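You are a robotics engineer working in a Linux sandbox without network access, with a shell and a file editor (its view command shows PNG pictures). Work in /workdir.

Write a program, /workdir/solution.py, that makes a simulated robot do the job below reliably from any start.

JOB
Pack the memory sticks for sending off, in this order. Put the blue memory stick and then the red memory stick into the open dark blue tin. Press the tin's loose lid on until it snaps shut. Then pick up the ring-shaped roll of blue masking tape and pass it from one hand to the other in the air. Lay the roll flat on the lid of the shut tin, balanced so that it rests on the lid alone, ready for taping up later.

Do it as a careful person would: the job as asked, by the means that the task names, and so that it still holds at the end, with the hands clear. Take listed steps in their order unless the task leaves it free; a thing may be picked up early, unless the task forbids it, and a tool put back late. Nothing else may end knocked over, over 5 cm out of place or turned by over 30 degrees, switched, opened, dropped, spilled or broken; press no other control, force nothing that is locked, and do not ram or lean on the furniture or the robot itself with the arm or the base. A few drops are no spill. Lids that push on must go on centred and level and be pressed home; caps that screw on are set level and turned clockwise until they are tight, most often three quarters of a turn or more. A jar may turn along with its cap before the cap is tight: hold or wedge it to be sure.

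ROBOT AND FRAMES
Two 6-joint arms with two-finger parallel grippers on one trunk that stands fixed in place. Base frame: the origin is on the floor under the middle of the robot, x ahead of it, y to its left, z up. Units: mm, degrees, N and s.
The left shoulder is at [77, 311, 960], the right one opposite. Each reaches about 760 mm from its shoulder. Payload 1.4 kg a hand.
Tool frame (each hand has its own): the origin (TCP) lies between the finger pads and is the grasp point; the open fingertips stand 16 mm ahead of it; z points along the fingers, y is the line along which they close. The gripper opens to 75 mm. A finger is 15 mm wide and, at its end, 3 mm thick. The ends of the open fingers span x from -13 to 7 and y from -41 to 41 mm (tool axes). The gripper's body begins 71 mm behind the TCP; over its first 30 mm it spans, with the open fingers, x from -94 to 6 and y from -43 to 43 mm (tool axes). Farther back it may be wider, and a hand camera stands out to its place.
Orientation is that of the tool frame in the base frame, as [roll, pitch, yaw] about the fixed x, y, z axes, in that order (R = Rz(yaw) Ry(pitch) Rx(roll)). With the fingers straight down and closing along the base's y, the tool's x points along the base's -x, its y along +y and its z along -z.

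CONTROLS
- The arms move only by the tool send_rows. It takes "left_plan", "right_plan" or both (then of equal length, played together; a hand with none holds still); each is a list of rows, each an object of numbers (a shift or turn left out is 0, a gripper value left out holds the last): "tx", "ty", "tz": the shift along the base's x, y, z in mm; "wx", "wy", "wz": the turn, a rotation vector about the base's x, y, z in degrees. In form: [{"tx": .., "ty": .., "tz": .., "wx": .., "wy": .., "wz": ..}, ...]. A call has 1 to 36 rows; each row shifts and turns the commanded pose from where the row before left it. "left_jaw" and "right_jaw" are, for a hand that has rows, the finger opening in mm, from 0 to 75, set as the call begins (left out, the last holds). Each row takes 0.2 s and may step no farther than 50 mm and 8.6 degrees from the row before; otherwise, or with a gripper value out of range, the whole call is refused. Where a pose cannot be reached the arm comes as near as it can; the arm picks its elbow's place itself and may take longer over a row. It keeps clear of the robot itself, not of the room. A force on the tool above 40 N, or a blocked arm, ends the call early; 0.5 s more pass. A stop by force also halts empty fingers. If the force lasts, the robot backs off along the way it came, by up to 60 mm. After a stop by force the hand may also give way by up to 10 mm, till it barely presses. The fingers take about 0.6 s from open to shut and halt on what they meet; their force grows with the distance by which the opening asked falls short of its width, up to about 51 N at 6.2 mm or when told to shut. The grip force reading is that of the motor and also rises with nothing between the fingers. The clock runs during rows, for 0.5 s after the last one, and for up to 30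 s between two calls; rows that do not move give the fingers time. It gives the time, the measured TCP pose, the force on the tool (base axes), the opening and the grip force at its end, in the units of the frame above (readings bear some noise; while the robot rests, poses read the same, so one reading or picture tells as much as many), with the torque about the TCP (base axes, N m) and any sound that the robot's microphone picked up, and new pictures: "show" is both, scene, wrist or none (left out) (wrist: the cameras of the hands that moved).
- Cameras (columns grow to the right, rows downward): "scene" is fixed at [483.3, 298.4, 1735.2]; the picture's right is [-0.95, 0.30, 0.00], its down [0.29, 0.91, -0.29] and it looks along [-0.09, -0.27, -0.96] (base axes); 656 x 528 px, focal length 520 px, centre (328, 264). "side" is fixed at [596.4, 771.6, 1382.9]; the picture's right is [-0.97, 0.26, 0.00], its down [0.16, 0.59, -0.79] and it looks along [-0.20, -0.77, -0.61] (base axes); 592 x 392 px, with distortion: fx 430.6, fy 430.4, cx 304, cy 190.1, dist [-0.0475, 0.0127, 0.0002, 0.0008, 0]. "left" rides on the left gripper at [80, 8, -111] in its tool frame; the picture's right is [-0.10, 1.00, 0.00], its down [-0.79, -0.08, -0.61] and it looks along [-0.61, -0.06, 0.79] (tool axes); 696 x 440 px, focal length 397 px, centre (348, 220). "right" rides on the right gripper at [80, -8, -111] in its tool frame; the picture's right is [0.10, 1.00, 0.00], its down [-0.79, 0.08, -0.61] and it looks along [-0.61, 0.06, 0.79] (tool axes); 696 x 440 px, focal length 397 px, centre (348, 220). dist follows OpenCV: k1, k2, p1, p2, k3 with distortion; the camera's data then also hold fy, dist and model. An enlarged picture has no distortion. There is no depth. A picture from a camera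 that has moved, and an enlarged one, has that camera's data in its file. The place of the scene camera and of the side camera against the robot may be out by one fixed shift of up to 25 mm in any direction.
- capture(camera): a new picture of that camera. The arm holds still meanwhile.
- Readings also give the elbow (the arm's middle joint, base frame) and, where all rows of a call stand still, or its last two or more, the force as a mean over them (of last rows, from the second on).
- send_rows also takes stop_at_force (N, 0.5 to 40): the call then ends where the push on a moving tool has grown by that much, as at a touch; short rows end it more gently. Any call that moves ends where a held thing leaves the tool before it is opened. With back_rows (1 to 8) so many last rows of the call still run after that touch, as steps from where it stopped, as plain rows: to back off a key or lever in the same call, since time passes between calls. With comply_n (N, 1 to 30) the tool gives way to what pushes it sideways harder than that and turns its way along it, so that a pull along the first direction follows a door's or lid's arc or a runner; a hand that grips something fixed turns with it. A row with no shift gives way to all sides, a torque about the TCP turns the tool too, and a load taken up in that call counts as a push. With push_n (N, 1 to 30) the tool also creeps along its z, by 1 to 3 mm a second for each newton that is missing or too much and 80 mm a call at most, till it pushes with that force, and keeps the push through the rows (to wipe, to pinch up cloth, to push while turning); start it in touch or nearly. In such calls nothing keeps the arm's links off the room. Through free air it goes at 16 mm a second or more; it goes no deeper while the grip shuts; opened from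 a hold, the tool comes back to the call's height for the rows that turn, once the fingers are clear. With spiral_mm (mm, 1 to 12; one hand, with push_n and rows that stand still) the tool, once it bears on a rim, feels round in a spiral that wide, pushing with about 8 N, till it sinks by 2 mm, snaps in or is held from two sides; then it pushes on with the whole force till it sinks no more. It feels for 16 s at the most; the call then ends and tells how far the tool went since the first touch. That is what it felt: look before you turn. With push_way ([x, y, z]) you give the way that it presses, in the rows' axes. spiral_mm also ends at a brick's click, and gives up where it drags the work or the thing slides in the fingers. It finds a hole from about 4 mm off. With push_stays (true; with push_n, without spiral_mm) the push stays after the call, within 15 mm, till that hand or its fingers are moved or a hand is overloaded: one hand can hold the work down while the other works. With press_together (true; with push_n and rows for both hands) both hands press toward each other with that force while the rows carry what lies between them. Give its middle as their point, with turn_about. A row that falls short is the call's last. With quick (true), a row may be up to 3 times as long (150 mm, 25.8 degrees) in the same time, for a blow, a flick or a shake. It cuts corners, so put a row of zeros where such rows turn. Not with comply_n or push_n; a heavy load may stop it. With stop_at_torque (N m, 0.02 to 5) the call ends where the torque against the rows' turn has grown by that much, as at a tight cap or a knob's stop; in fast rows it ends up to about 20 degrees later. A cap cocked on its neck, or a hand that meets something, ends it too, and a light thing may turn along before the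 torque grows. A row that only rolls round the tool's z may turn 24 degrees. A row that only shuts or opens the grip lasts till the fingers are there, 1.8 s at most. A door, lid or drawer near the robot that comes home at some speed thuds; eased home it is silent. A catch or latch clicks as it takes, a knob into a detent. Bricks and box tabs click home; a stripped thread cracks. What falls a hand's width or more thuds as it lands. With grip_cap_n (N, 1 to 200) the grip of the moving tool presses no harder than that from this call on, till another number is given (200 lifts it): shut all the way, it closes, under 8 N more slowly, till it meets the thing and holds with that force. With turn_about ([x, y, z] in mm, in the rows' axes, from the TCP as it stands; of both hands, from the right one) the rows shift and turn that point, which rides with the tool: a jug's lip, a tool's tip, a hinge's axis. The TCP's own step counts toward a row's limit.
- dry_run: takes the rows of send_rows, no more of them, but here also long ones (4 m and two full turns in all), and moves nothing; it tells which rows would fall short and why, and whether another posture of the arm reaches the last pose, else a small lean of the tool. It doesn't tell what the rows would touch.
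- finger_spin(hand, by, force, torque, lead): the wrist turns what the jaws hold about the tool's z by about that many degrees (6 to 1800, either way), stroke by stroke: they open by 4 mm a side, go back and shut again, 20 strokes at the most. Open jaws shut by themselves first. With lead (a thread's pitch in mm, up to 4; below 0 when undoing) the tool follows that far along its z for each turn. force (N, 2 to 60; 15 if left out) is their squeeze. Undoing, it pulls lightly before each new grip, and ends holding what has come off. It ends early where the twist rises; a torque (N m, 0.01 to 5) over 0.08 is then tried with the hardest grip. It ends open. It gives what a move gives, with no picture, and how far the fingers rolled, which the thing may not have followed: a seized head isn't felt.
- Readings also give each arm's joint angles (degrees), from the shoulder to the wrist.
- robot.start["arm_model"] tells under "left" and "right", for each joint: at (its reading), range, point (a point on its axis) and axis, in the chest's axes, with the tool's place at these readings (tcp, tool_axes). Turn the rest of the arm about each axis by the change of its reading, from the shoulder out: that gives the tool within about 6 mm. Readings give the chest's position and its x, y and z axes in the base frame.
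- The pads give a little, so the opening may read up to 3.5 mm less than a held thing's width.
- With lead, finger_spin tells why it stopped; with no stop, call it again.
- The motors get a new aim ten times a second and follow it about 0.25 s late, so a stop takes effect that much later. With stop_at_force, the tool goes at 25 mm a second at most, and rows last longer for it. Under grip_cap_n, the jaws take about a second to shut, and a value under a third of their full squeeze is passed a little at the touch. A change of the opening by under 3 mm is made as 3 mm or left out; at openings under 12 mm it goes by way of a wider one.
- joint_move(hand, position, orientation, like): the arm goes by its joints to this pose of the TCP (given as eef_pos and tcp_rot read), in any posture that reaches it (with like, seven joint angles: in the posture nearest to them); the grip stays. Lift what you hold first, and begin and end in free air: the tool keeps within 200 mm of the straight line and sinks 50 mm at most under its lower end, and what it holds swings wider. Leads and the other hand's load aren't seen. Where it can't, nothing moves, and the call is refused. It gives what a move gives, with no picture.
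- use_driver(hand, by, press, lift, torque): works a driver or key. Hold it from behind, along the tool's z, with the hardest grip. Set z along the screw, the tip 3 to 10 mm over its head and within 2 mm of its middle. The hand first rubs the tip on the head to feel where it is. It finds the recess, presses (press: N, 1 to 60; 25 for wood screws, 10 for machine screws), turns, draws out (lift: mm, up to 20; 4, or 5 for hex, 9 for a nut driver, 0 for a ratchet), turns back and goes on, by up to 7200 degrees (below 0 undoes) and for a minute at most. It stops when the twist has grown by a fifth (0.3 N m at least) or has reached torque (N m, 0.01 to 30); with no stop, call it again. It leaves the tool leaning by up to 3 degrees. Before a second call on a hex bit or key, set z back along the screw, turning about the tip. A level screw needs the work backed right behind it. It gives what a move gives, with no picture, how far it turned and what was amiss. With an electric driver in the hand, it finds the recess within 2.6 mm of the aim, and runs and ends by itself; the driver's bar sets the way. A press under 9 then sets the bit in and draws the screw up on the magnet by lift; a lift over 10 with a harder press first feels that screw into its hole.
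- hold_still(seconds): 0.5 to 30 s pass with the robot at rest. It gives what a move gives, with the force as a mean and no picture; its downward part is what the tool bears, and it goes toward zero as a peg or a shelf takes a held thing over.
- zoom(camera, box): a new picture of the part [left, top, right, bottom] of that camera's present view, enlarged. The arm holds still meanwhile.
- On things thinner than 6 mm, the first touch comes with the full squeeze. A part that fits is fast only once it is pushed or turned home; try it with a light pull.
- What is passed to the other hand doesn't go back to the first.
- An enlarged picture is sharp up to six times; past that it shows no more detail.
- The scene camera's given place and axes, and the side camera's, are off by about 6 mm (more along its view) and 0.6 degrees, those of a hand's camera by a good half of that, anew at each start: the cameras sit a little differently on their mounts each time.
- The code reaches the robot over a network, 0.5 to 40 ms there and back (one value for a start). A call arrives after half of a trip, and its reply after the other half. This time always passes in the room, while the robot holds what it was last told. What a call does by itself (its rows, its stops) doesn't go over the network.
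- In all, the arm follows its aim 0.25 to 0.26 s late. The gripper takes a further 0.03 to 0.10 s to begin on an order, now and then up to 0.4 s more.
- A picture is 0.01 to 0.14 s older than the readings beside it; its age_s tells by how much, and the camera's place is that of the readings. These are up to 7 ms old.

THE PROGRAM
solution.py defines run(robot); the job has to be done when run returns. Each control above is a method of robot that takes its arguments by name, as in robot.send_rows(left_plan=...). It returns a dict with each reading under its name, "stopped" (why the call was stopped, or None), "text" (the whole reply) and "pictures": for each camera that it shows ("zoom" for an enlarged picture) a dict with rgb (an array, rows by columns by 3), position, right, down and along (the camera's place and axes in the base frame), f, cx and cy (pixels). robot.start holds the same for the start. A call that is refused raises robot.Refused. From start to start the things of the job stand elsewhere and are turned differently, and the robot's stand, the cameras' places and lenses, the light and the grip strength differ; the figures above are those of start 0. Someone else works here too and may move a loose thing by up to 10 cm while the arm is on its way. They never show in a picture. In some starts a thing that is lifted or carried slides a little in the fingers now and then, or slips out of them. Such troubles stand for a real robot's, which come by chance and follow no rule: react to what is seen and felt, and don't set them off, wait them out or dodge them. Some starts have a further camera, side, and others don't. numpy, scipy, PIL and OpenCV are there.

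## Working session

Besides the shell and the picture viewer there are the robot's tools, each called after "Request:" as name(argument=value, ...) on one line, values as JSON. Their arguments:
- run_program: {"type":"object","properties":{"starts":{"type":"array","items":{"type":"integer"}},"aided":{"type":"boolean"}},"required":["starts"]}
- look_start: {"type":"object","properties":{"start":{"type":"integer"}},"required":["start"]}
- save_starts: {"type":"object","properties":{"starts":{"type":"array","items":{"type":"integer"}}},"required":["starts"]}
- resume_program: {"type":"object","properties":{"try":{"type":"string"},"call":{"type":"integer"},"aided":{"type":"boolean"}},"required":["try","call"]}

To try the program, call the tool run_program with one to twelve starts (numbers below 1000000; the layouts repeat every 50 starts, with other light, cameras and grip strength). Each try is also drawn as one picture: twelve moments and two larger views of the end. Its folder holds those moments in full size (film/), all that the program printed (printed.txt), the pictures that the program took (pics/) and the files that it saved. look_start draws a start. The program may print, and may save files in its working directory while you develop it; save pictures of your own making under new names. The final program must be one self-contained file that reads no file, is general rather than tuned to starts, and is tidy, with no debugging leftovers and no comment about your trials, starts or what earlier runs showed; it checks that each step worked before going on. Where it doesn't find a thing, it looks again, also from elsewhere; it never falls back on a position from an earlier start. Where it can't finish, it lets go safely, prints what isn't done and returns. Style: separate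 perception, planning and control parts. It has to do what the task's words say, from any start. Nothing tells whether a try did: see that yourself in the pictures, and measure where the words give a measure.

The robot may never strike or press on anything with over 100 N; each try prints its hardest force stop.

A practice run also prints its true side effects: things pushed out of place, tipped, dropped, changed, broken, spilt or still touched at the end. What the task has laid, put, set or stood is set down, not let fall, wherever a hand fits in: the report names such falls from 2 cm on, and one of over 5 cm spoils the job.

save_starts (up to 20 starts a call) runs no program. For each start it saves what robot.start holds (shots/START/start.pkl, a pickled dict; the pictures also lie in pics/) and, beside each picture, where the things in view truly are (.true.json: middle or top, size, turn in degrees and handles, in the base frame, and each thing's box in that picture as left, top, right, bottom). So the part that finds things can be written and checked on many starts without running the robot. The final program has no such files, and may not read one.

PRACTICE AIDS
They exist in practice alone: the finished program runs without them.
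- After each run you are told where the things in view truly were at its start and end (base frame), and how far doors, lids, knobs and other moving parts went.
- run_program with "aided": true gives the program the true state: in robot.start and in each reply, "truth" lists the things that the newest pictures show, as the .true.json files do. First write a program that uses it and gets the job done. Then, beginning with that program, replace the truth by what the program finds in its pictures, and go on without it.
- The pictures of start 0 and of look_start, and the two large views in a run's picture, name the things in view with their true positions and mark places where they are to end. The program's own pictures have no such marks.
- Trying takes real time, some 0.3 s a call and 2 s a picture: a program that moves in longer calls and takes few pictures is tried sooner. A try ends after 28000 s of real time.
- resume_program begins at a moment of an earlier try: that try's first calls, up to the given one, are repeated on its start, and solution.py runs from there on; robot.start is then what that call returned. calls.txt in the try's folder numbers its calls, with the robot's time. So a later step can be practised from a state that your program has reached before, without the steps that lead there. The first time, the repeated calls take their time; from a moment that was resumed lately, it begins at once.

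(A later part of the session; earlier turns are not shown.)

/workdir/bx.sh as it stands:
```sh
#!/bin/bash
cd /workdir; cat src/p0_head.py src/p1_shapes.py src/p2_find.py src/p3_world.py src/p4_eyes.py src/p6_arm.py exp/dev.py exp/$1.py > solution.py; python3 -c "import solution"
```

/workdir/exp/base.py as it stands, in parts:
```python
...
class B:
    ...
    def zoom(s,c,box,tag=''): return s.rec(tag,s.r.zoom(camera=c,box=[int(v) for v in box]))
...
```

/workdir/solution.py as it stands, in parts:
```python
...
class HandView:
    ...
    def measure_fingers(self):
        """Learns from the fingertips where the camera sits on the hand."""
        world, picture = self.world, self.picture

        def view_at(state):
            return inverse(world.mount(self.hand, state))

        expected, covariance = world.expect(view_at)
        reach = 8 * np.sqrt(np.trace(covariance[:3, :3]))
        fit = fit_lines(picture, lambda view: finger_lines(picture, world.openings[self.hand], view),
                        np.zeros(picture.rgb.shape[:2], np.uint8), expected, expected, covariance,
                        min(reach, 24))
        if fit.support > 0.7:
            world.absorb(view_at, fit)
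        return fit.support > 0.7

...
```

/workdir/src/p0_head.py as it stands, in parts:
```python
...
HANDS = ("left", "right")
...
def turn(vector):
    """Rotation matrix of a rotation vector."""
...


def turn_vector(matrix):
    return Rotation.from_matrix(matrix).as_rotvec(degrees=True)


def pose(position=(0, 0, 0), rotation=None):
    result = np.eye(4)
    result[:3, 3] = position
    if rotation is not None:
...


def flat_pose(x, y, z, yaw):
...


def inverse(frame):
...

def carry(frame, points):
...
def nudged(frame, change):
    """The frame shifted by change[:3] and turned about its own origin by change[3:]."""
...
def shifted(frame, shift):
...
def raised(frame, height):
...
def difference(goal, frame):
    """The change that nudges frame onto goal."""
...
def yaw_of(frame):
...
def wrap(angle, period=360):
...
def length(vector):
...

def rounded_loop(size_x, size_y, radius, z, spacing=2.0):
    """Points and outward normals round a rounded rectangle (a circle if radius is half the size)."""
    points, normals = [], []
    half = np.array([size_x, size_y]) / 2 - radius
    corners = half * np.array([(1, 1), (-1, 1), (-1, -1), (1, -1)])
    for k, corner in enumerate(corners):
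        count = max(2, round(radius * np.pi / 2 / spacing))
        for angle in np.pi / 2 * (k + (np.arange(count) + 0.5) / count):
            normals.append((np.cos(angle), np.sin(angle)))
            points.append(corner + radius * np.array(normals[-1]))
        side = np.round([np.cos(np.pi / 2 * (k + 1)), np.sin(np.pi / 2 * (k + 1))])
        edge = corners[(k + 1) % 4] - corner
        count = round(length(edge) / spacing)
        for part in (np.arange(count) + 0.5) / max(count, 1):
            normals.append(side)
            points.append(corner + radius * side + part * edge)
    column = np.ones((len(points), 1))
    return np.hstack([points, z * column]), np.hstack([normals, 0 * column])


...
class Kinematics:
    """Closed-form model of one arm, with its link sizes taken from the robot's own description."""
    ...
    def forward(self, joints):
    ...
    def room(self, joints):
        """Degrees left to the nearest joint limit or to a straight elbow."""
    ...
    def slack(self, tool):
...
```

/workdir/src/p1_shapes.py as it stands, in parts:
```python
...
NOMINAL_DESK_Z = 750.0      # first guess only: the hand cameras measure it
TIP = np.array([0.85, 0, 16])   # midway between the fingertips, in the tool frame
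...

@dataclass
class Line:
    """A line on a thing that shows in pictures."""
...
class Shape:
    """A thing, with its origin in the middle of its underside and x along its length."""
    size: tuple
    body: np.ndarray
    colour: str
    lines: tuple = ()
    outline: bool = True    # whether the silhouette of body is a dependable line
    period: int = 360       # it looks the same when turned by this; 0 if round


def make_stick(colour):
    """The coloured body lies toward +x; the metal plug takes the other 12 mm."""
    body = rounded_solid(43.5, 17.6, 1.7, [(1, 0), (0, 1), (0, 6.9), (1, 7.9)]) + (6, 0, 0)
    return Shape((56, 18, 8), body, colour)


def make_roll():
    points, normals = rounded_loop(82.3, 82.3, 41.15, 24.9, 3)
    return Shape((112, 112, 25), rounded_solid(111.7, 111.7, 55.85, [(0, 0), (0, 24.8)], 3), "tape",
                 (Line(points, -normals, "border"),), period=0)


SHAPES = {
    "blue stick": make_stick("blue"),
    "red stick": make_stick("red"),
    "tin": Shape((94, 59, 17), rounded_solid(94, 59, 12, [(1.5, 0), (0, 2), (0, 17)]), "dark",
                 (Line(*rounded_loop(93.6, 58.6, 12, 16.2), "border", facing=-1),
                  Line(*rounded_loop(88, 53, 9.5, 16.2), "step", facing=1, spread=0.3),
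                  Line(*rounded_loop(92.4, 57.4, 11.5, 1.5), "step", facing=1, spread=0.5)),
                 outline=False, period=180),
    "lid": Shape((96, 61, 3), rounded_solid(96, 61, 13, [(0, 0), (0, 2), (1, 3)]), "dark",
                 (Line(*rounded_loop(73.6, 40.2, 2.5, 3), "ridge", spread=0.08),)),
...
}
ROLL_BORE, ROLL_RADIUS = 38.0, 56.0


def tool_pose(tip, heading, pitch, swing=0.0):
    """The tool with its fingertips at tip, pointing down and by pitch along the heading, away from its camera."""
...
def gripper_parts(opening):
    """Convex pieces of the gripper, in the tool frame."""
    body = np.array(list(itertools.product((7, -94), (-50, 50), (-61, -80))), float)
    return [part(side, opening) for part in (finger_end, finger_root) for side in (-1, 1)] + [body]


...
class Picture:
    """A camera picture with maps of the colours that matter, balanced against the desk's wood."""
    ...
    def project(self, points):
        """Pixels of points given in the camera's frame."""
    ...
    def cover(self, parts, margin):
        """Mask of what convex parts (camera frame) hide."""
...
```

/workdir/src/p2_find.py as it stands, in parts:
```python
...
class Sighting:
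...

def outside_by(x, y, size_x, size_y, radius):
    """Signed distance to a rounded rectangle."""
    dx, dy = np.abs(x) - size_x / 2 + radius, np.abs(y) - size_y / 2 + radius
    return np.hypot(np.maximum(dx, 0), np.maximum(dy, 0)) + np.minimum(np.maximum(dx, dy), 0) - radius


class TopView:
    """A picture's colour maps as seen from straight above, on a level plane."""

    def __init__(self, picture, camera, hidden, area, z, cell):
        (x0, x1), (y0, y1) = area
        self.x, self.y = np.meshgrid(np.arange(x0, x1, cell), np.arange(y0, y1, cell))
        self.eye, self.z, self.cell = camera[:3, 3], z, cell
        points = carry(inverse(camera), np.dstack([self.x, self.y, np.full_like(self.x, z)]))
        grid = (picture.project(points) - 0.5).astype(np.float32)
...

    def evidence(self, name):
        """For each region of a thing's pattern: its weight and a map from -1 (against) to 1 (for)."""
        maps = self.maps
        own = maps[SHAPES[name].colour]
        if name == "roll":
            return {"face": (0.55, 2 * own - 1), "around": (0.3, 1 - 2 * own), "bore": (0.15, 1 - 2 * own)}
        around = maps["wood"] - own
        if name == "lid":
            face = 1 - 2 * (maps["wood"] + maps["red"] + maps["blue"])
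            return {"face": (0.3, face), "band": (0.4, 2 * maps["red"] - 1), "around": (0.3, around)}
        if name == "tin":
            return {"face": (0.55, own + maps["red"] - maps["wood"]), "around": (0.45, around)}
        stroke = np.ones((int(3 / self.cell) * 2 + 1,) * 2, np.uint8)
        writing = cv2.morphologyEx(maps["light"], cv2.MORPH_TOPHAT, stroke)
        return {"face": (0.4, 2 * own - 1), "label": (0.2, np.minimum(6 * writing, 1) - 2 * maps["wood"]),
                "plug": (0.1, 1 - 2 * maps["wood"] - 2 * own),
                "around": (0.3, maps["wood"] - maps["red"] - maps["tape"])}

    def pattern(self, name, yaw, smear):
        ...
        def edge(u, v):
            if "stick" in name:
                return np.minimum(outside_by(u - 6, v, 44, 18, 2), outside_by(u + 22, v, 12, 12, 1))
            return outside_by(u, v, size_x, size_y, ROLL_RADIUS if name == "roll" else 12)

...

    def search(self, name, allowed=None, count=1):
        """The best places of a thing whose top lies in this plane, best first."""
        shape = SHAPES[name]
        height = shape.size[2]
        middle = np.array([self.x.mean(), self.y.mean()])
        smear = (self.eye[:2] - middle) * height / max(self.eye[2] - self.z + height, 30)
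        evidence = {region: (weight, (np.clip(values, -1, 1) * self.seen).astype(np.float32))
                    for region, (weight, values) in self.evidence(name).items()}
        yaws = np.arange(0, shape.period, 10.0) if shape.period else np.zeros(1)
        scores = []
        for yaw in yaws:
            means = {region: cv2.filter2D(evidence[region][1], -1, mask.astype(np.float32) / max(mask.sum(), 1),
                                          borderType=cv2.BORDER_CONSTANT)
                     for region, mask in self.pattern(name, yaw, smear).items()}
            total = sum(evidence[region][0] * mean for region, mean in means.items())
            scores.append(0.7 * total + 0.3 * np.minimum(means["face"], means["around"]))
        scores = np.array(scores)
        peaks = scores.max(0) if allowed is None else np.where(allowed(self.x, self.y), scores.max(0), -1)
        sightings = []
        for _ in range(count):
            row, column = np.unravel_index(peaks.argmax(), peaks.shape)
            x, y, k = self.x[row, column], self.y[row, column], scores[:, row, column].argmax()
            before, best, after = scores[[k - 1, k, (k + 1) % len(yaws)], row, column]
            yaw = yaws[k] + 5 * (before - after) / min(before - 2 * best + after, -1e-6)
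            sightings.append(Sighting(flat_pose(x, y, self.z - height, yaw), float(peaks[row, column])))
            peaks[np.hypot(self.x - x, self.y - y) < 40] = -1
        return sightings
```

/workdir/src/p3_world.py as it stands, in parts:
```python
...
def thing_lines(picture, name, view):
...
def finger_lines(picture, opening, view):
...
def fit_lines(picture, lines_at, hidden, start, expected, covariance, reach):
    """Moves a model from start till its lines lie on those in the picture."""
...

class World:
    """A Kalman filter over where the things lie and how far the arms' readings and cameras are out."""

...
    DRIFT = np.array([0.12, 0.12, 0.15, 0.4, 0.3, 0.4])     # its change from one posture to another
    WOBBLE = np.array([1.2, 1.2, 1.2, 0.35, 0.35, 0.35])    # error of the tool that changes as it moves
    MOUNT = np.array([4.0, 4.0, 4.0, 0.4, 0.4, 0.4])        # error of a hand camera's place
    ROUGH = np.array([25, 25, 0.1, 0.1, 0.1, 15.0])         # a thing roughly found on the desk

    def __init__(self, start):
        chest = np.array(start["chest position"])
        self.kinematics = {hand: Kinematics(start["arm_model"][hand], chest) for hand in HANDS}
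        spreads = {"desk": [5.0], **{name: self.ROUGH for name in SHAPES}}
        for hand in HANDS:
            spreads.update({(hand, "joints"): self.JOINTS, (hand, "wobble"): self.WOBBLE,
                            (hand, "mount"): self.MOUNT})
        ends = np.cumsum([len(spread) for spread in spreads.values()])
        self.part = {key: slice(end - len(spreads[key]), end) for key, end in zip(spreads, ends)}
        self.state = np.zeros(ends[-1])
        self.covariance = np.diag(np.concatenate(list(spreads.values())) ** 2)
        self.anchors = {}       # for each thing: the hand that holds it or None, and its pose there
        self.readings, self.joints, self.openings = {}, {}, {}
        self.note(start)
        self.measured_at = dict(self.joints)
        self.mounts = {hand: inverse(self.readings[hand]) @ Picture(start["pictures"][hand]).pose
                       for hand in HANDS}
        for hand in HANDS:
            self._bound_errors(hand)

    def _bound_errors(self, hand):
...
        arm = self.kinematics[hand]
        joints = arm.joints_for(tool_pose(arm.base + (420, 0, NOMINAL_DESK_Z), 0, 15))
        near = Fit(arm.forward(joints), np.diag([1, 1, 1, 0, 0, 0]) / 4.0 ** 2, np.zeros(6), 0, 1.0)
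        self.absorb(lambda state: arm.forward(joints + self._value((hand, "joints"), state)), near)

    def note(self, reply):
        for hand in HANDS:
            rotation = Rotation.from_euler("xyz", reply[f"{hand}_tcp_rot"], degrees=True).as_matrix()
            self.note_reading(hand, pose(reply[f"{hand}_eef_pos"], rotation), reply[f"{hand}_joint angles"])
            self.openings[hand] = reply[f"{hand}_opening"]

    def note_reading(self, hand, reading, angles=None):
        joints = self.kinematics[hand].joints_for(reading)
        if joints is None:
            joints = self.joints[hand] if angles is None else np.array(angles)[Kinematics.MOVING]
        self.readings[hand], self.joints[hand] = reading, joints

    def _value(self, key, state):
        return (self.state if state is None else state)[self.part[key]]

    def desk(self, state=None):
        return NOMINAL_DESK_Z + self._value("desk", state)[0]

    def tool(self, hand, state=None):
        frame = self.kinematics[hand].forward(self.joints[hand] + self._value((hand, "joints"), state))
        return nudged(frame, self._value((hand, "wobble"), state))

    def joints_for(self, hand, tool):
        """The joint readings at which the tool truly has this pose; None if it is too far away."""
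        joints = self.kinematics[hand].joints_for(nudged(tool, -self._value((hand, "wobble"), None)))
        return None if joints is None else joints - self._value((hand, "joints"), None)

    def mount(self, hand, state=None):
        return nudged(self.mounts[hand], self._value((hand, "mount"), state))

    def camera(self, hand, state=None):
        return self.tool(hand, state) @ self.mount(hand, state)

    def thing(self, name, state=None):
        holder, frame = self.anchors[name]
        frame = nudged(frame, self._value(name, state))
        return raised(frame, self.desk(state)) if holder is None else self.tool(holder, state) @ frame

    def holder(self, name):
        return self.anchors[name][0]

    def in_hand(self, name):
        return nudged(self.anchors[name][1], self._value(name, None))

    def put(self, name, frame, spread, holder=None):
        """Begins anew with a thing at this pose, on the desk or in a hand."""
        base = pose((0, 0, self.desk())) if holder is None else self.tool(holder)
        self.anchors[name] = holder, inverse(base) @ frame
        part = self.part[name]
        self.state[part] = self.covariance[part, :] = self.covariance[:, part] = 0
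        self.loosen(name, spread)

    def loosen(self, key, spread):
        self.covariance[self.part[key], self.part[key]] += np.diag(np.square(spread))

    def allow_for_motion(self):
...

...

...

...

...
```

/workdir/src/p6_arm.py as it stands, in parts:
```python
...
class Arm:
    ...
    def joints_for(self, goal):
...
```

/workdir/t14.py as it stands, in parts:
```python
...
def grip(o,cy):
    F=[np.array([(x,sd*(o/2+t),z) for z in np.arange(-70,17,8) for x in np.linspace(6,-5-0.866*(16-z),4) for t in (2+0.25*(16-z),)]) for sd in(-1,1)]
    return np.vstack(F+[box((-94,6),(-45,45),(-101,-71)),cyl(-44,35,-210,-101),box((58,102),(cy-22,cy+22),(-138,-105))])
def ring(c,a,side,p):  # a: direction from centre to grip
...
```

Request:
run_program(starts=[0], aided=true)

```text
start 0: the program ran to its end; ended at 15 s after 12 calls; force stops 0; side effects: none; picture: runs/010_start0/film.png
truly, at the start (base frame, mm): memory stick middle [500.0, 98.0, 754.0], turned 0.0 degrees; tin middle [466.0, -1.0, 758.0], turned 84.0 degrees; memory stick middle [510.0, -262.0, 754.0], turned 0.0 degrees; masking tape middle [566.0, 278.0, 762.0], turned -128.0 degrees; tin lid middle [510.0, -180.0, 751.0], turned 0.0 degrees; memory card middle [670.0, 467.0, 772.0], turned -90.0 degrees; memory card middle [670.0, 501.0, 772.0], turned -90.0 degrees; memory card middle [670.0, 433.0, 772.0], turned -90.0 degrees
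truly, at the end (base frame, mm): memory stick middle [500.0, 98.0, 754.0], turned 0.0 degrees; tin middle [466.0, -1.0, 758.0], turned 84.0 degrees; memory stick middle [510.0, -262.0, 754.0], turned 0.0 degrees; masking tape middle [566.0, 278.0, 762.0], turned -128.0 degrees; tin lid middle [510.0, -180.0, 751.0], turned 0.0 degrees; patch lead plug middle [685.0, 0.0, 756.0], turned -112.0 degrees; patch lead plug middle [685.0, 110.0, 756.0], turned 112.0 degrees; patch lead middle [724.0, 57.0, 753.0]; recorder level wheel middle [720.0, 216.0, 771.0], turned to 135.0 degrees (shut 0.0, open 270.0); field recorder stop key middle [700.0, 246.0, 790.0], slid to -0.0 (shut 0.0, open 2.0); field recorder record key middle [700.0, 278.0, 790.0], slid to -0.0 (shut 0.0, open 2.0); recorder power switch middle [702.0, 322.0, 792.0], slid to 0.0 (shut 0.0, open 8.0); field recorder middle [768.0, 280.0, 769.0], turned -90.0 degrees; mug middle [920.0, -65.0, 797.0], turned 10.0 degrees; microfibre cloth middle [786.0, -284.0, 753.0], its own corners [[616.0, -450.0, 753.0], [940.0, -452.0, 753.0], [948.0, -129.0, 754.0], [625.0, -127.0, 753.0]], 100% lying open; test key middle [926.0, 50.0, 794.0], slid to -0.0 (shut 0.0, open 2.0)
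truly, parts that move: recorder level wheel turns from 0 (shut) to 270 (open) degrees: 135 at the start, 135 to 135 on the way, 135 at the end; field recorder stop key slides from 0 (shut) to 2 (open) mm: -0 at the start, -0 to -0 on the way, -0 at the end; field recorder record key slides from 0 (shut) to 2 (open) mm: -0 at the start, -0 to -0 on the way, -0 at the end; top pedestal drawer slides from 0 (shut) to 455 (open) mm: 0 at the start, 0 to 0 on the way, 0 at the end; recorder power switch slides from 0 (shut) to 8 (open) mm: 0 at the start, 0 to 0 on the way, 0 at the end; test key slides from 0 (shut) to 2 (open) mm: -0 at the start, -0 to -0 on the way, -0 at the end
```

```bash
cd /workdir; cat > t16.py <<'E'
from t8 import *
exec(open('src/p3_world.py').read())
L=pickle.load(open('runs/010_start0/log.pkl','rb')); W=World(L[0]); ims=[]
for d in L[1:]:
    if d['call']=='send_rows': W.note(d); continue
    P=Picture(d['pictures']['zoom']); im=P.rgb.clip(0,255); im=(255*(im/255)**0.6).astype(np.uint8).copy()
    V=inverse(P.pose)@W.tool('right')
    tip=P.project(carry(V,TIP))
    for part in gripper_parts(W.openings['right']):
        cv2.polylines(im,[cv2.convexHull(P.project(carry(V,part)).astype(np.int32))],True,(0,255,0),1)
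    for q in ([80,-8,-111],[-44,0,-131]): cv2.circle(im,tuple(P.project(carry(V,q)).astype(int).tolist()),3,(255,0,0),-1)
    ims.append(cv2.resize(im,(430,330),interpolation=cv2.INTER_AREA))
cv2.imwrite('pics/a.png',np.vstack([np.hstack(ims[0::2]),np.hstack(ims[1::2])])[...,::-1])
E
python3 t16.py
```

```text
(no output)
```

View /workdir/pics/a.png

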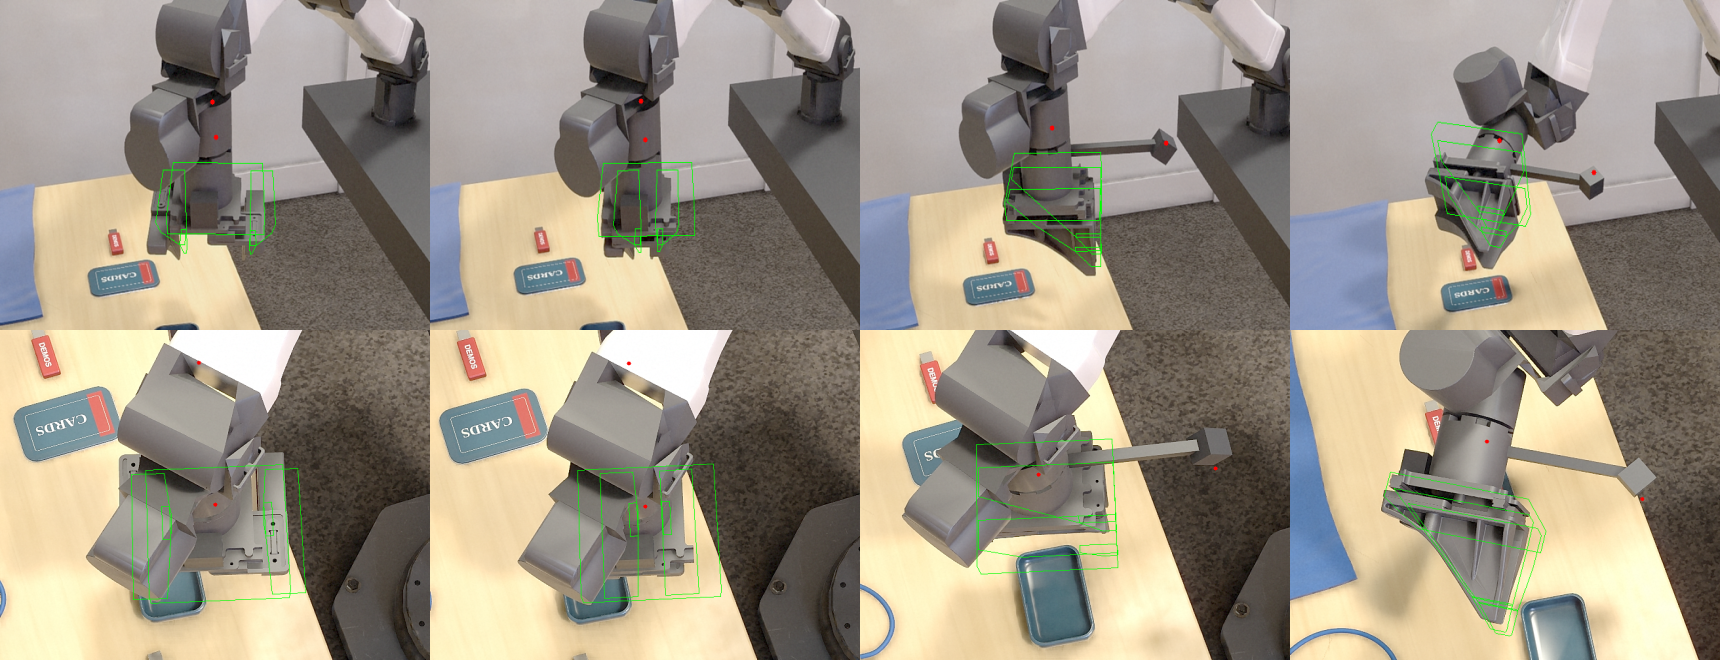

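```bash
cd /workdir; sed -i 's/box((58,102),(cy-22,cy+22),(-138,-105))/box((70,100),(cy-14,cy+14),(-132,-104)),box((-10,70),(cy-5,cy+5),(-125,-110))/; s/cyl(-44,35,-210,-101)/cyl(-44,32,-200,-101)/; s/(-45,45),(-101,-71)/(-44,44),(-92,-68)/' t14.py; python3 t14.py | head -12; cat > t15.py <<'E'
from t14 import *
G=grip(40,0); RB=SHAPES['roll'].body[::6]
def gr(a,side,p): return ring((0,0,8),a,side,p)
FLIP=pose((0,0,25),turn((180,0,0)))
for bottom in (55,70,85):
 R=[]
 for x0 in (430,490):
  for tau in (70,80,90):
   for psi in range(60,141,10):   # azimuth of top normal; ring +x points down the slope
    F=pose((x0,0,0),turn((0,0,psi))@turn((0,tau,0))); F=shifted(F,-F[:3,2]*12.5); F=raised(F,750+bottom-carry(F,RB)[:,2].min())
    opts={}
    for h,flip in (('left',np.eye(4)),('right',FLIP)):
        o=[]
        for p in (10,20,30):
         for a in range(0,360,15):
            for sd in (1,-1):
                T=F@flip@gr(a,sd,p); sl=K[h].slack(T); low=carry(T,G)[:,2].min()-750
                if sl>8 and low>40: o.append((min(sl,30),a if h=='left' else -a%360,sd,p,low,T))
        opts[h]=o
    C=[(min(A[0],B[0])+0.01*(A[0]+B[0]),A,B) for A in opts['left'] for B in opts['right'] if abs(wrap(A[1]-B[1]))>=75]
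    C.sort(key=lambda c:-c[0])
    for m,A,B in C[:60]:
        d=cKDTree(carry(A[5],G)).query(carry(B[5],G))[0].min()
        if d<35: continue
        R.append((x0,tau,round(m),psi,A[1:4],B[1:4],round(d),int(A[4]),int(B[4]),K['left'].joints_for(A[5]).astype(int),K['right'].joints_for(B[5]).astype(int))); break
 print('bottom',bottom)
 for r in sorted(R,key=lambda r:-r[2])[:7]: print(*r)
E
time python3 t15.py
```

```text
d s1 s2 p1 p2 phi slack a
(34, 1, 1, -20, -20, 195, 6, 170)
(29, 1, 1, -20, 40, 105, 7, 120)
(29, -1, -1, 40, -20, 105, 9, 140)
(28, 1, 1, -20, -20, 210, 11, 160)
(27, -1, -1, -20, -20, 210, 11, 350)
(26, 1, -1, 40, -20, 150, 31, 60)
(26, 1, -1, 10, -20, 120, 24, 90)
(26, 1, -1, -20, 10, 120, 24, 150)
(25, 1, 1, -20, 40, 90, 14, 130)
(25, 1, -1, 40, -20, 165, 33, 50)
(25, 1, -1, 20, -20, 135, 25, 70)
bottom 55
490 80 19 110 (240, 1, 10) (90, -1, 30) 38 44 52 [ 17  46 114 -68  32 -31] [14 64 66 64 20 73]
490 80 14 100 (120, -1, 10) (270, 1, 30) 38 44 52 [ 20  42 123 -73  35  27] [ 14  72  50  45  20 102]
430 80 10 110 (240, 1, 10) (90, -1, 30) 38 44 52 [ 20  40 130 -77  35 -31] [16 52 93 45 20 78]
bottom 70
490 80 19 110 (240, 1, 10) (90, -1, 30) 38 59 67 [ 17  43 114 -65  32 -31] [14 63 66 66 20 73]
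430 80 18 110 (225, 1, 10) (75, -1, 30) 38 84 45 [ 21  33 132 -70  34 -48] [ 16  45 106  15  19  87]
490 80 18 100 (345, 1, 10) (105, -1, 30) 35 49 69 [ 14  56 107 -62  35  63] [14 55 77 55 19 96]
430 80 16 100 (0, 1, 10) (120, -1, 30) 35 50 74 [ 17  51 126 -71  39  75] [16 52 85 69 18 92]
430 80 13 120 (225, 1, 10) (75, -1, 30) 38 84 45 [ 24  31 138 -75  47 -46] [15 57 81 58 20 55]
490 80 11 120 (0, -1, 20) (225, 1, 30) 38 50 81 [  19   51  124  -66   30 -102] [14 67 54 30 12 72]
430 90 10 80 (60, 1, 30) (210, 1, 30) 37 45 108 [ 19  36 126 -25  35 103] [ 22  30 135 -59  59 107]
bottom 85
490 90 20 80 (30, 1, 30) (195, 1, 30) 41 41 133 [ 16  49 115 -49  35  95] [ 20  36 124 -62  59  98]
490 90 20 100 (195, -1, 30) (30, -1, 30) 41 133 41 [ 20  36 124 -62  59  98] [ 16  49 115 -49  35  95]
490 80 19 110 (240, 1, 10) (90, -1, 30) 38 74 82 [ 17  40 114 -63  32 -31] [14 61 66 68 20 73]
430 80 18 110 (210, 1, 10) (60, -1, 30) 38 128 43 [ 22  27 133 -62  34 -66] [ 16  43 116 -15  19  96]
430 90 18 80 (30, 1, 30) (195, 1, 30) 41 41 133 [ 19  45 130 -61  38  97] [ 23  29 139 -70  63  99]
430 90 18 100 (195, -1, 30) (30, -1, 30) 41 133 41 [ 23  29 139 -70  63  99] [ 19  45 130 -62  38  97]
490 80 18 100 (345, 1, 10) (105, -1, 30) 35 64 84 [ 14  54 108 -60  35  63] [14 54 77 57 19 96]
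real	0m4.549s
user	0m4.665s
sys	0m0.051s
```

```bash
cd /workdir
python3 - <<'E'
s=open('src/p3_world.py').read()
old=s[s.index('class World:'):]
new='''class World:
    """A Kalman filter over where the things lie and how far the arms' readings and the cameras are out."""

    JOINTS = np.array([1.0, 1.5, 2.5, 3.0, 1.5, 2.5])       # error of the joint readings
    DRIFT = np.array([0.12, 0.12, 0.15, 0.4, 0.3, 0.4])     # its change from one posture to another
    WOBBLE = np.array([1.4, 1.4, 1.4, 0.4, 0.4, 0.4])       # error of the tool that changes as it moves
    HAND_MOUNT = np.array([4, 4, 4, 0.4, 0.4, 0.4])         # error of a camera's given place
    FIXED_MOUNT = np.array([18, 18, 18, 0.7, 0.7, 0.7])

    def __init__(self, start):
        chest = np.array(start["chest position"])
        self.kinematics = {hand: Kinematics(start["arm_model"][hand], chest) for hand in HANDS}
        self.fixed_cameras = [camera for camera in ("scene", "side") if camera in start["pictures"]]
        spreads = {"desk": [5.0], **{name: ROUGH for name in SHAPES}}
        spreads.update({(camera, "mount"): self.FIXED_MOUNT for camera in self.fixed_cameras})
        for hand in HANDS:
            spreads.update({(hand, "joints"): self.JOINTS, (hand, "wobble"): self.WOBBLE,
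                            (hand, "mount"): self.HAND_MOUNT})
        ends = np.cumsum([len(spread) for spread in spreads.values()])
        self.part = {key: slice(end - len(spreads[key]), end) for key, end in zip(spreads, ends)}
        self.state = np.zeros(ends[-1])
        self.covariance = np.diag(np.concatenate(list(spreads.values())) ** 2)
        self.anchors = {}       # for each thing: what bears it (the desk, a hand, the tin) and its pose there
        self.readings, self.joints, self.openings, self.elbows = {}, {}, {}, {}
        self.note(start)
        self.measured_at = dict(self.joints)
        self.mounts = {camera: Picture(start["pictures"][camera]).pose for camera in (*HANDS, *self.fixed_cameras)}
        for hand in HANDS:
            self.mounts[hand] = inverse(self.readings[hand]) @ self.mounts[hand]
            self._bound_errors(hand)

    def _bound_errors(self, hand):
        """The joints' errors largely cancel at the fingertips, which lie within millimetres of their reading."""
        arm = self.kinematics[hand]
        joints = arm.joints_for(tool_pose(arm.base + (420, 0, NOMINAL_DESK_Z), 0, 15))
        near = Fit(arm.forward(joints), np.diag([1, 1, 1, 0, 0, 0]) / 4.0 ** 2, np.zeros(6), 0, 1.0)
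        self.absorb(lambda state: arm.forward(joints + self._value((hand, "joints"), state)), near)

    def note(self, reply):
        for hand in HANDS:
            rotation = Rotation.from_euler("xyz", reply[f"{hand}_tcp_rot"], degrees=True).as_matrix()
            self.joints[hand] = np.array(reply[f"{hand}_joint angles"])[Kinematics.MOVING]
            self.note_reading(hand, pose(reply[f"{hand}_eef_pos"], rotation))
            self.openings[hand] = reply[f"{hand}_opening"]
            self.elbows[hand] = np.array(reply[f"{hand}_elbow"])

    def note_reading(self, hand, reading):
        self.readings[hand] = reading
        joints = self.kinematics[hand].joints_for(reading)
        if joints is not None:
            self.joints[hand] = joints

    def _value(self, key, state=None):
        return (self.state if state is None else state)[self.part[key]]

    def desk(self, state=None):
        return NOMINAL_DESK_Z + self._value("desk", state)[0]

    def tool(self, hand, state=None):
        frame = self.kinematics[hand].forward(self.joints[hand] + self._value((hand, "joints"), state))
        return nudged(frame, self._value((hand, "wobble"), state))

    def joints_for(self, hand, tool):
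        """The joint readings at which the tool truly has this pose; None if it is too far away."""
        joints = self.kinematics[hand].joints_for(nudged(tool, -self._value((hand, "wobble"))))
        return None if joints is None else joints - self._value((hand, "joints"))

    def slack(self, hand, tool):
        joints = self.joints_for(hand, tool)
        return -99.0 if joints is None else self.kinematics[hand].room(joints)

    def mount(self, camera, state=None):
        return nudged(self.mounts[camera], self._value((camera, "mount"), state))

    def camera(self, camera, state=None):
        mount = self.mount(camera, state)
        return self.tool(camera, state) @ mount if camera in HANDS else mount

    def frame(self, name, state=None):
        """The pose of the desk's top, of a hand or of a thing."""
        if name == "desk":
            return pose((0, 0, self.desk(state)))
        if name in HANDS:
            return self.tool(name, state)
        return self.frame(self.bearer(name), state) @ self.on_bearer(name, state)

    def bearer(self, name):
        return self.anchors[name][0] if name in self.anchors else None

    def on_bearer(self, name, state=None):
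        return nudged(self.anchors[name][1], self._value(name, state))

    def load(self, hand):
        return next((name for name in self.anchors if self.bearer(name) == hand), None)

    def put(self, name, frame, bearer, spread):
        """Begins anew with a thing at this pose."""
        self.anchors[name] = bearer, inverse(self.frame(bearer)) @ frame
        part = self.part[name]
        self.state[part] = self.covariance[part, :] = self.covariance[:, part] = 0
        self.loosen(name, spread)

    def forget(self, name):
        for other in [other for other in self.anchors if self.bearer(other) == name]:
            self.forget(other)
        self.anchors.pop(name, None)

    def loosen(self, key, spread):
        self.covariance[self.part[key], self.part[key]] += np.diag(np.square(spread))

    def allow_for_motion(self):
        """What was learned about an arm fades as its posture changes."""
        for hand in HANDS:
            way = np.abs(self.joints[hand] - self.measured_at[hand]).max()
            if way > 0.2:
                kept, part = 0.93 * np.exp(-way / 25), self.part[hand, "wobble"]
                self.state[part] *= kept
                self.covariance[part, :] *= kept
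                self.covariance[:, part] *= kept
                self.loosen((hand, "wobble"), self.WOBBLE * np.sqrt(1 - kept ** 2))
                self.loosen((hand, "joints"), self.DRIFT * np.sqrt(min(way, 90) / 60))
                self.measured_at[hand] = self.joints[hand]

    def view_of(self, name, camera):
        return lambda state: inverse(self.camera(camera, state)) @ self.frame(name, state)

    @staticmethod
    def _slopes(view_at, state):
        view = view_at(state)
        return np.array([difference(view_at(state + 0.01 * unit), view) / 0.01 for unit in np.eye(len(state))]).T

    def expect(self, view_at):
        """The pose that view_at gives for the present state, and its covariance."""
        slopes = self._slopes(view_at, self.state)
        return view_at(self.state), slopes @ self.covariance @ slopes.T

    def surprise(self, view_at, fit):
        """By how many standard deviations a fit departs from what was expected."""
        view, covariance = self.expect(view_at)
        information = fit.information + 1e-4 * np.eye(6)
        pull = fit.gradient - fit.information @ difference(view, fit.view)
        return np.sqrt(abs(pull @ np.linalg.solve(information + information @ covariance @ information, pull)))

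    def absorb(self, view_at, fit):
        state = self.state
        for _ in range(2):
            slopes = self._slopes(view_at, state)
            miss = difference(view_at(state), fit.view) + slopes @ (self.state - state)
            spread = self.covariance @ slopes.T
            gain = spread @ np.linalg.inv(np.eye(6) + fit.information @ slopes @ spread)
            state = self.state + gain @ (fit.gradient - fit.information @ miss)
        covariance = self.covariance - gain @ fit.information @ spread.T
        self.state, self.covariance = state, (covariance + covariance.T) / 2
'''
s=s.replace(old,new)
s=s.replace('''@dataclass
class Fit:''','''# Spreads of a thing's pose (x, y, z and the turns about them).
ROUGH = np.array([40, 40, 0.1, 0.1, 0.1, 30])       # flat, but otherwise hardly known
NUDGED = np.array([2, 2, 0, 0, 0, 2.5])             # it may have been touched
LOOSE = np.array([2, 2, 2, 3, 3, 3])                # between the fingers, or not surely flat


@dataclass
class Fit:''')
open('src/p3_world.py','w').write(s)

s=open('src/p0_head.py').read()
s=s.replace('''def turn_vector(matrix):
    return Rotation.from_matrix(matrix).as_rotvec(degrees=True)
''','''def turn_vector(matrix):
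    axis = np.array([matrix[2, 1] - matrix[1, 2], matrix[0, 2] - matrix[2, 0], matrix[1, 0] - matrix[0, 1]]) / 2
    sine, cosine = np.linalg.norm(axis), (np.trace(matrix) - 1) / 2
    if cosine < -0.9:
        return Rotation.from_matrix(matrix).as_rotvec(degrees=True)
    return axis * np.degrees(np.arctan2(sine, cosine)) / max(sine, 1e-12)
''')
s=s.replace('''def rounded_loop(''','''def box(xs, ys, zs):
    return np.array(list(itertools.product(xs, ys, zs)), float)


def outside_by(x, y, size_x, size_y, radius):
    """Signed distance to a rounded rectangle."""
    dx, dy = np.abs(x) - size_x / 2 + radius, np.abs(y) - size_y / 2 + radius
    return np.hypot(np.maximum(dx, 0), np.maximum(dy, 0)) + np.minimum(np.maximum(dx, dy), 0) - radius


def rounded_loop(''')
open('src/p0_head.py','w').write(s)

s=open('src/p2_find.py').read()
s=s.replace(s[s.index('def outside_by'):s.index('class TopView')],'')
s=s.replace("outside_by(u, v, size_x, size_y, ROLL_RADIUS if name == \"roll\" else 12)","outside_by(u, v, size_x, size_y, SHAPES[name].radius)")
open('src/p2_find.py','w').write(s)

s=open('src/p1_shapes.py').read()
s=s.replace('''    size: tuple
    body''','''    size: tuple
    radius: float           # of its corners
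    body''')
s=s.replace('''    period: int = 360       # it looks the same when turned by this; 0 if round
''','''    period: int = 360       # it looks the same when turned by this; 0 if round
    wall: float = 0.0       # thickness of its wall if it is hollow
''')
s=s.replace('Shape((56, 18, 8), body','Shape((56, 18, 8), 2, body').replace('Shape((112, 112, 25), r','Shape((112, 112, 25), 56, r').replace('period=0)','period=0, wall=18)')
s=s.replace('Shape((94, 59, 17), r','Shape((94, 59, 17), 12, r').replace('period=180)','period=180, wall=3)').replace('Shape((96, 61, 3), r','Shape((96, 61, 3), 13, r')
s=s.replace('ROLL_BORE, ROLL_RADIUS = 38.0, 56.0\n','STICKS = ("blue stick", "red stick")\nTIN_FLOOR = 1.0\nTIN_MOUTH = rounded_loop(88, 53, 9.5, 16.5)[0]\n')
s=s.replace('''    body = np.array(list(itertools.product((7, -94), (-50, 50), (-61, -80))), float)
    return [part(side, opening) for part in (finger_end, finger_root) for side in (-1, 1)] + [body]
''','''    fingers = [part(side, opening) for part in (finger_end, finger_root) for side in (-1, 1)]
    return fingers + [box((7, -94), (-50, 50), (-61, -90)), box((-10, -78), (-34, 34), (-90, -200))]


CAMERA_BOX = box((66, 102), (-22, 22), (-100, -134))
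''')
open('src/p1_shapes.py','w').write(s)
E
cat > src/p4_eyes.py <<'E'


# ======================================================================================
# Perception: looking
# ======================================================================================

WORK_AREA = ((220, 780), (-500, 520))       # x and y range in which things are sought


class View:
    """One picture, and the measuring of things in it."""

    def __init__(self, world, camera, picture):
        self.world, self.camera, self.picture = world, camera, picture
        if camera in HANDS:
            world.note_reading(camera, picture.pose @ inverse(world.mounts[camera]))
        world.allow_for_motion()

    def _cover(self, parts, margin=3):
        to_camera = inverse(self.world.camera(self.camera))
        return self.picture.cover([carry(to_camera, part) for part in parts], margin)

    def _robot_parts(self):
        world, parts = self.world, []
        joint = box(*[(-45, 45)] * 3)
        for hand in HANDS:
            tool = world.tool(hand)
            parts += [carry(tool, part) for part in gripper_parts(world.openings[hand])]
            if hand != self.camera:
                wrist = carry(tool, world.kinematics[hand].wrist)
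                parts += [carry(tool, CAMERA_BOX), np.vstack([joint + wrist, joint + wrist + (0, 0, 70),
                                                              joint + world.elbows[hand]])]
        return parts

    def hidden(self, name):
        """Mask of where the robot or a nearer thing would hide this thing."""
        world = self.world
        eye = world.camera(self.camera)[:3, 3]

        def distance(thing):
            return length(carry(world.frame(thing), (0, 0, SHAPES[thing].size[2])) - eye)

        packed = name in STICKS and world.bearer(name) == "tin"
        nearer = [other for other in world.anchors if other != name and not (packed and other == "tin")
                  and not (other in STICKS and world.bearer(other) == "tin")
                  and (world.bearer(other) in HANDS or world.bearer(other) == name or distance(other) < distance(name))
                  and world.bearer(name) != other]
        mask = self._cover(self._robot_parts() + [carry(world.frame(other), SHAPES[other].body) for other in nearer])
        if packed:
            mask |= cv2.dilate(1 - self._cover([carry(world.frame("tin"), TIN_MOUTH)], 0), np.ones((5, 5), np.uint8))
        return mask

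    def shows(self, name):
        """The share of a thing that should be in plain sight."""
        points = carry(self.world.view_of(name, self.camera)(None), SHAPES[name].body)
        return (self.picture.shows(self.picture.project(points), self.hidden(name)) & (points[:, 2] > 30)).mean()

    def measure_fingers(self):
        """Learns from the fingertips where the camera sits on the hand."""
        world, picture = self.world, self.picture

        def view_at(state):
            return inverse(world.mount(self.camera, state))

        expected, covariance = world.expect(view_at)
        fit = fit_lines(picture, lambda view: finger_lines(picture, world.openings[self.camera], view),
                        np.zeros(picture.rgb.shape[:2], np.uint8), expected, expected, covariance,
                        min(8 * np.sqrt(np.trace(covariance[:3, :3])), 24))
        if fit.support > 0.7:
            world.absorb(view_at, fit)
        return fit.support > 0.7

    def top_view(self, height, cell):
        """The work area from above, at a height over the desk."""
        return TopView(self.picture, self.world.camera(self.camera), self._cover(self._robot_parts()),
                       WORK_AREA, self.world.desk() + height, cell)

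    def sight(self, name, radius):
        """The best rough match of a thing in its own plane, within radius of where it is believed to be."""
        world, shape = self.world, SHAPES[name]
        frame, half = world.frame(name), radius + shape.size[0] / 2 + 20
        top = TopView(self.picture, inverse(frame) @ world.camera(self.camera), self.hidden(name),
                      [(-half, half)] * 2, shape.size[2], 1.0 if half < 120 else 1.5)
        best, = top.search(name, lambda x, y: np.hypot(x, y) < radius, on_desk=world.bearer(name) == "desk")
        yaw = wrap(yaw_of(best.frame), shape.period) if shape.period else 0
        return Sighting(frame @ flat_pose(*best.frame[:3, 3], yaw), best.score)

    def fit(self, name, start=None, extra=np.zeros(6)):
        """Fits a thing's lines, beginning where it is believed to be or at another pose, with extra spread."""
        world, picture = self.world, self.picture
        to_camera = inverse(world.camera(self.camera))
        expected, covariance = world.expect(world.view_of(name, self.camera))
        doubt = np.sqrt(np.trace(covariance[:3, :3])) + np.radians(np.sqrt(np.trace(covariance[3:, 3:]))) * 30
        if start is not None:
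            expected, doubt = to_camera @ start, 2.0
        axes = np.kron(np.eye(2), (to_camera @ world.frame(name))[:3, :3]) * extra
        reach = min(2 * doubt, 7) * picture.focal[0] / max(expected[2, 3], 50)
        return fit_lines(picture, lambda view: thing_lines(picture, name, view), self.hidden(name),
                         expected, expected, covariance + axes @ axes.T, reach)

    def measure(self, name, radius=0, least_score=0.3):
        """Measures a thing where it is believed to be or, with a radius, that far around; tells if it was there."""
        world, view_at = self.world, self.world.view_of(name, self.camera)
        fit = self.fit(name)
        if radius:
            sighting = self.sight(name, radius)
            if sighting.score > least_score:
                other = self.fit(name, sighting.frame, ROUGH)
                fit = other if other.support * other.count > 1.1 * fit.support * fit.count else fit
        if fit.support < 0.6 or fit.count < 20:
            return False
        if world.surprise(view_at, fit) > 6:
            if world.bearer(name) in HANDS:
                world.loosen(name, 3 * LOOSE)
            else:
                world.loosen(name, ROUGH)
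                if world.surprise(view_at, fit) > 7:
                    world.loosen(name, 3 * LOOSE)
        world.absorb(view_at, fit)
        return True


class Eyes:
    """Takes pictures and keeps the world's estimate up to date."""

    CANDIDATE, CERTAIN = 0.25, 0.55     # scores of a rough match that is worth a closer look, and of that look

    def __init__(self, robot, world):
        self.robot, self.world = robot, world

    def view(self, camera):
        return View(self.world, camera, Picture(self.robot.capture(camera=camera)["pictures"][camera]))

    def enlarge(self, view, frame, radius):
        """A closer view of what lies within radius of a pose."""
        picture = view.picture
        point = carry(inverse(self.world.camera(view.camera)), frame[:3, 3])
        size = np.array([picture.width, picture.height])
        half = np.minimum(max(radius * picture.focal[0] / point[2] / picture.height, 1 / 12), 0.5) * size
        middle = np.clip(picture.project(point), half, size - half)
        corners = np.r_[middle - half, middle + half].round().astype(int).tolist()
        reply = self.robot.zoom(camera=view.camera, box=corners)
        return View(self.world, view.camera, Picture(reply["pictures"]["zoom"], picture.wood))

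    def find(self, name, view):
        """Seeks a thing all over the desk in a picture and checks the best matches from close up."""
        world, shape = self.world, SHAPES[name]
        others = [world.frame(other) for other in world.anchors
                  if other != name and world.bearer(other) == "desk" and name not in STICKS]

        def unclaimed(x, y):
            return np.all([np.hypot(x - other[0, 3], y - other[1, 3]) > 25 for other in others] + [x > 0], axis=0)

        for candidate in view.top_view(shape.size[2], 2.0).search(name, unclaimed, 4):
            if candidate.score < self.CANDIDATE:
                break
            world.put(name, candidate.frame, "desk", ROUGH)
            close = self.enlarge(view, candidate.frame, shape.size[0] / 2 + 30)
            sighting = close.sight(name, 12)
            fit = close.fit(name, sighting.frame)
            if sighting.score > self.CANDIDATE and (sighting.score + fit.support) / 2 > 0.65:
                world.put(name, sighting.frame, "desk", ROUGH)
                world.absorb(world.view_of(name, view.camera), fit)
                return True
        world.forget(name)
        return False

    def bare_desk(self):
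        """A function that tells whether points lie over desk that is seen to be bare."""
        tops = [self.view(camera).top_view(0, 2.0) for camera in self.world.fixed_cameras]
        bare = np.max([top.maps["wood"] * top.seen for top in tops], axis=0) > 0.5
        corner = np.array(WORK_AREA)[:, 0]

        def is_bare(points):
            columns, rows = np.clip((points[:, :2] - corner) / 2, 0, np.array(bare.shape[::-1]) - 1).astype(int).T
            return bare[rows, columns]

        return is_bare
E
python3 - <<'E'
s=open('/workdir/src/p2_find.py').read()
s=s.replace("def evidence(self, name):","def evidence(self, name, on_desk):")
s=s.replace('''        around = maps["wood"] - own
''','''        around = maps["wood"] - own if on_desk else 1 - 2 * own
''').replace('''"around": (0.3, maps["wood"] - maps["red"] - maps["tape"])}''','''"around": (0.3, maps["wood"] - maps["red"] - maps["tape"] if on_desk else around)}''')
s=s.replace("def search(self, name, allowed=None, count=1):","def search(self, name, allowed, count=1, on_desk=True):").replace("self.evidence(name)","self.evidence(name, on_desk)")
s=s.replace("peaks = scores.max(0) if allowed is None else np.where","peaks = np.where")
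open('/workdir/src/p2_find.py','w').write(s)
E
cat > exp/e8.py <<'E'
def experiment(robot):
    W=World(robot.start); E=Eyes(robot,W)
    T={}
    for t in robot.start['truth']:
        n=t['name']; k={'tin':'tin','tin lid':'lid','masking tape':'roll','memory stick':'blue stick' if t['centre'][1]>0 else 'red stick'}.get(n)
        if k: T[k]=flat_pose(*t['centre'][:2],750,t['yaw']+(90 if 'stick' in k else 0))
    for cam in ('scene','side'):
        V=View(W,cam,Picture(robot.start['pictures'][cam]))
        for n in ('roll','lid','tin','red stick','blue stick'):
            out=[]
            for c in V.top_view(SHAPES[n].size[2],2.0).search(n,lambda x,y:x>0,3 if 'stick' in n else 2):
                if c.score<0.25: continue
                W.put(n,c.frame,'desk',ROUGH); Z=E.enlarge(V,c.frame,SHAPES[n].size[0]/2+30); s=Z.sight(n,12); f=Z.fit(n,s.frame); W.forget(n)
                ok=n in T and length((s.frame-T[n])[:2,3])<55
                robot.log[-1]['cand']=(n,c.frame,ok)
                out.append(f"{'T' if ok else 'f'} {c.score:.2f} {s.score:.2f} {f.support:.2f}/{f.count}")
            print(cam,n,' | '.join(out))
E
./bx.sh e8
```

```text
(no output)
```

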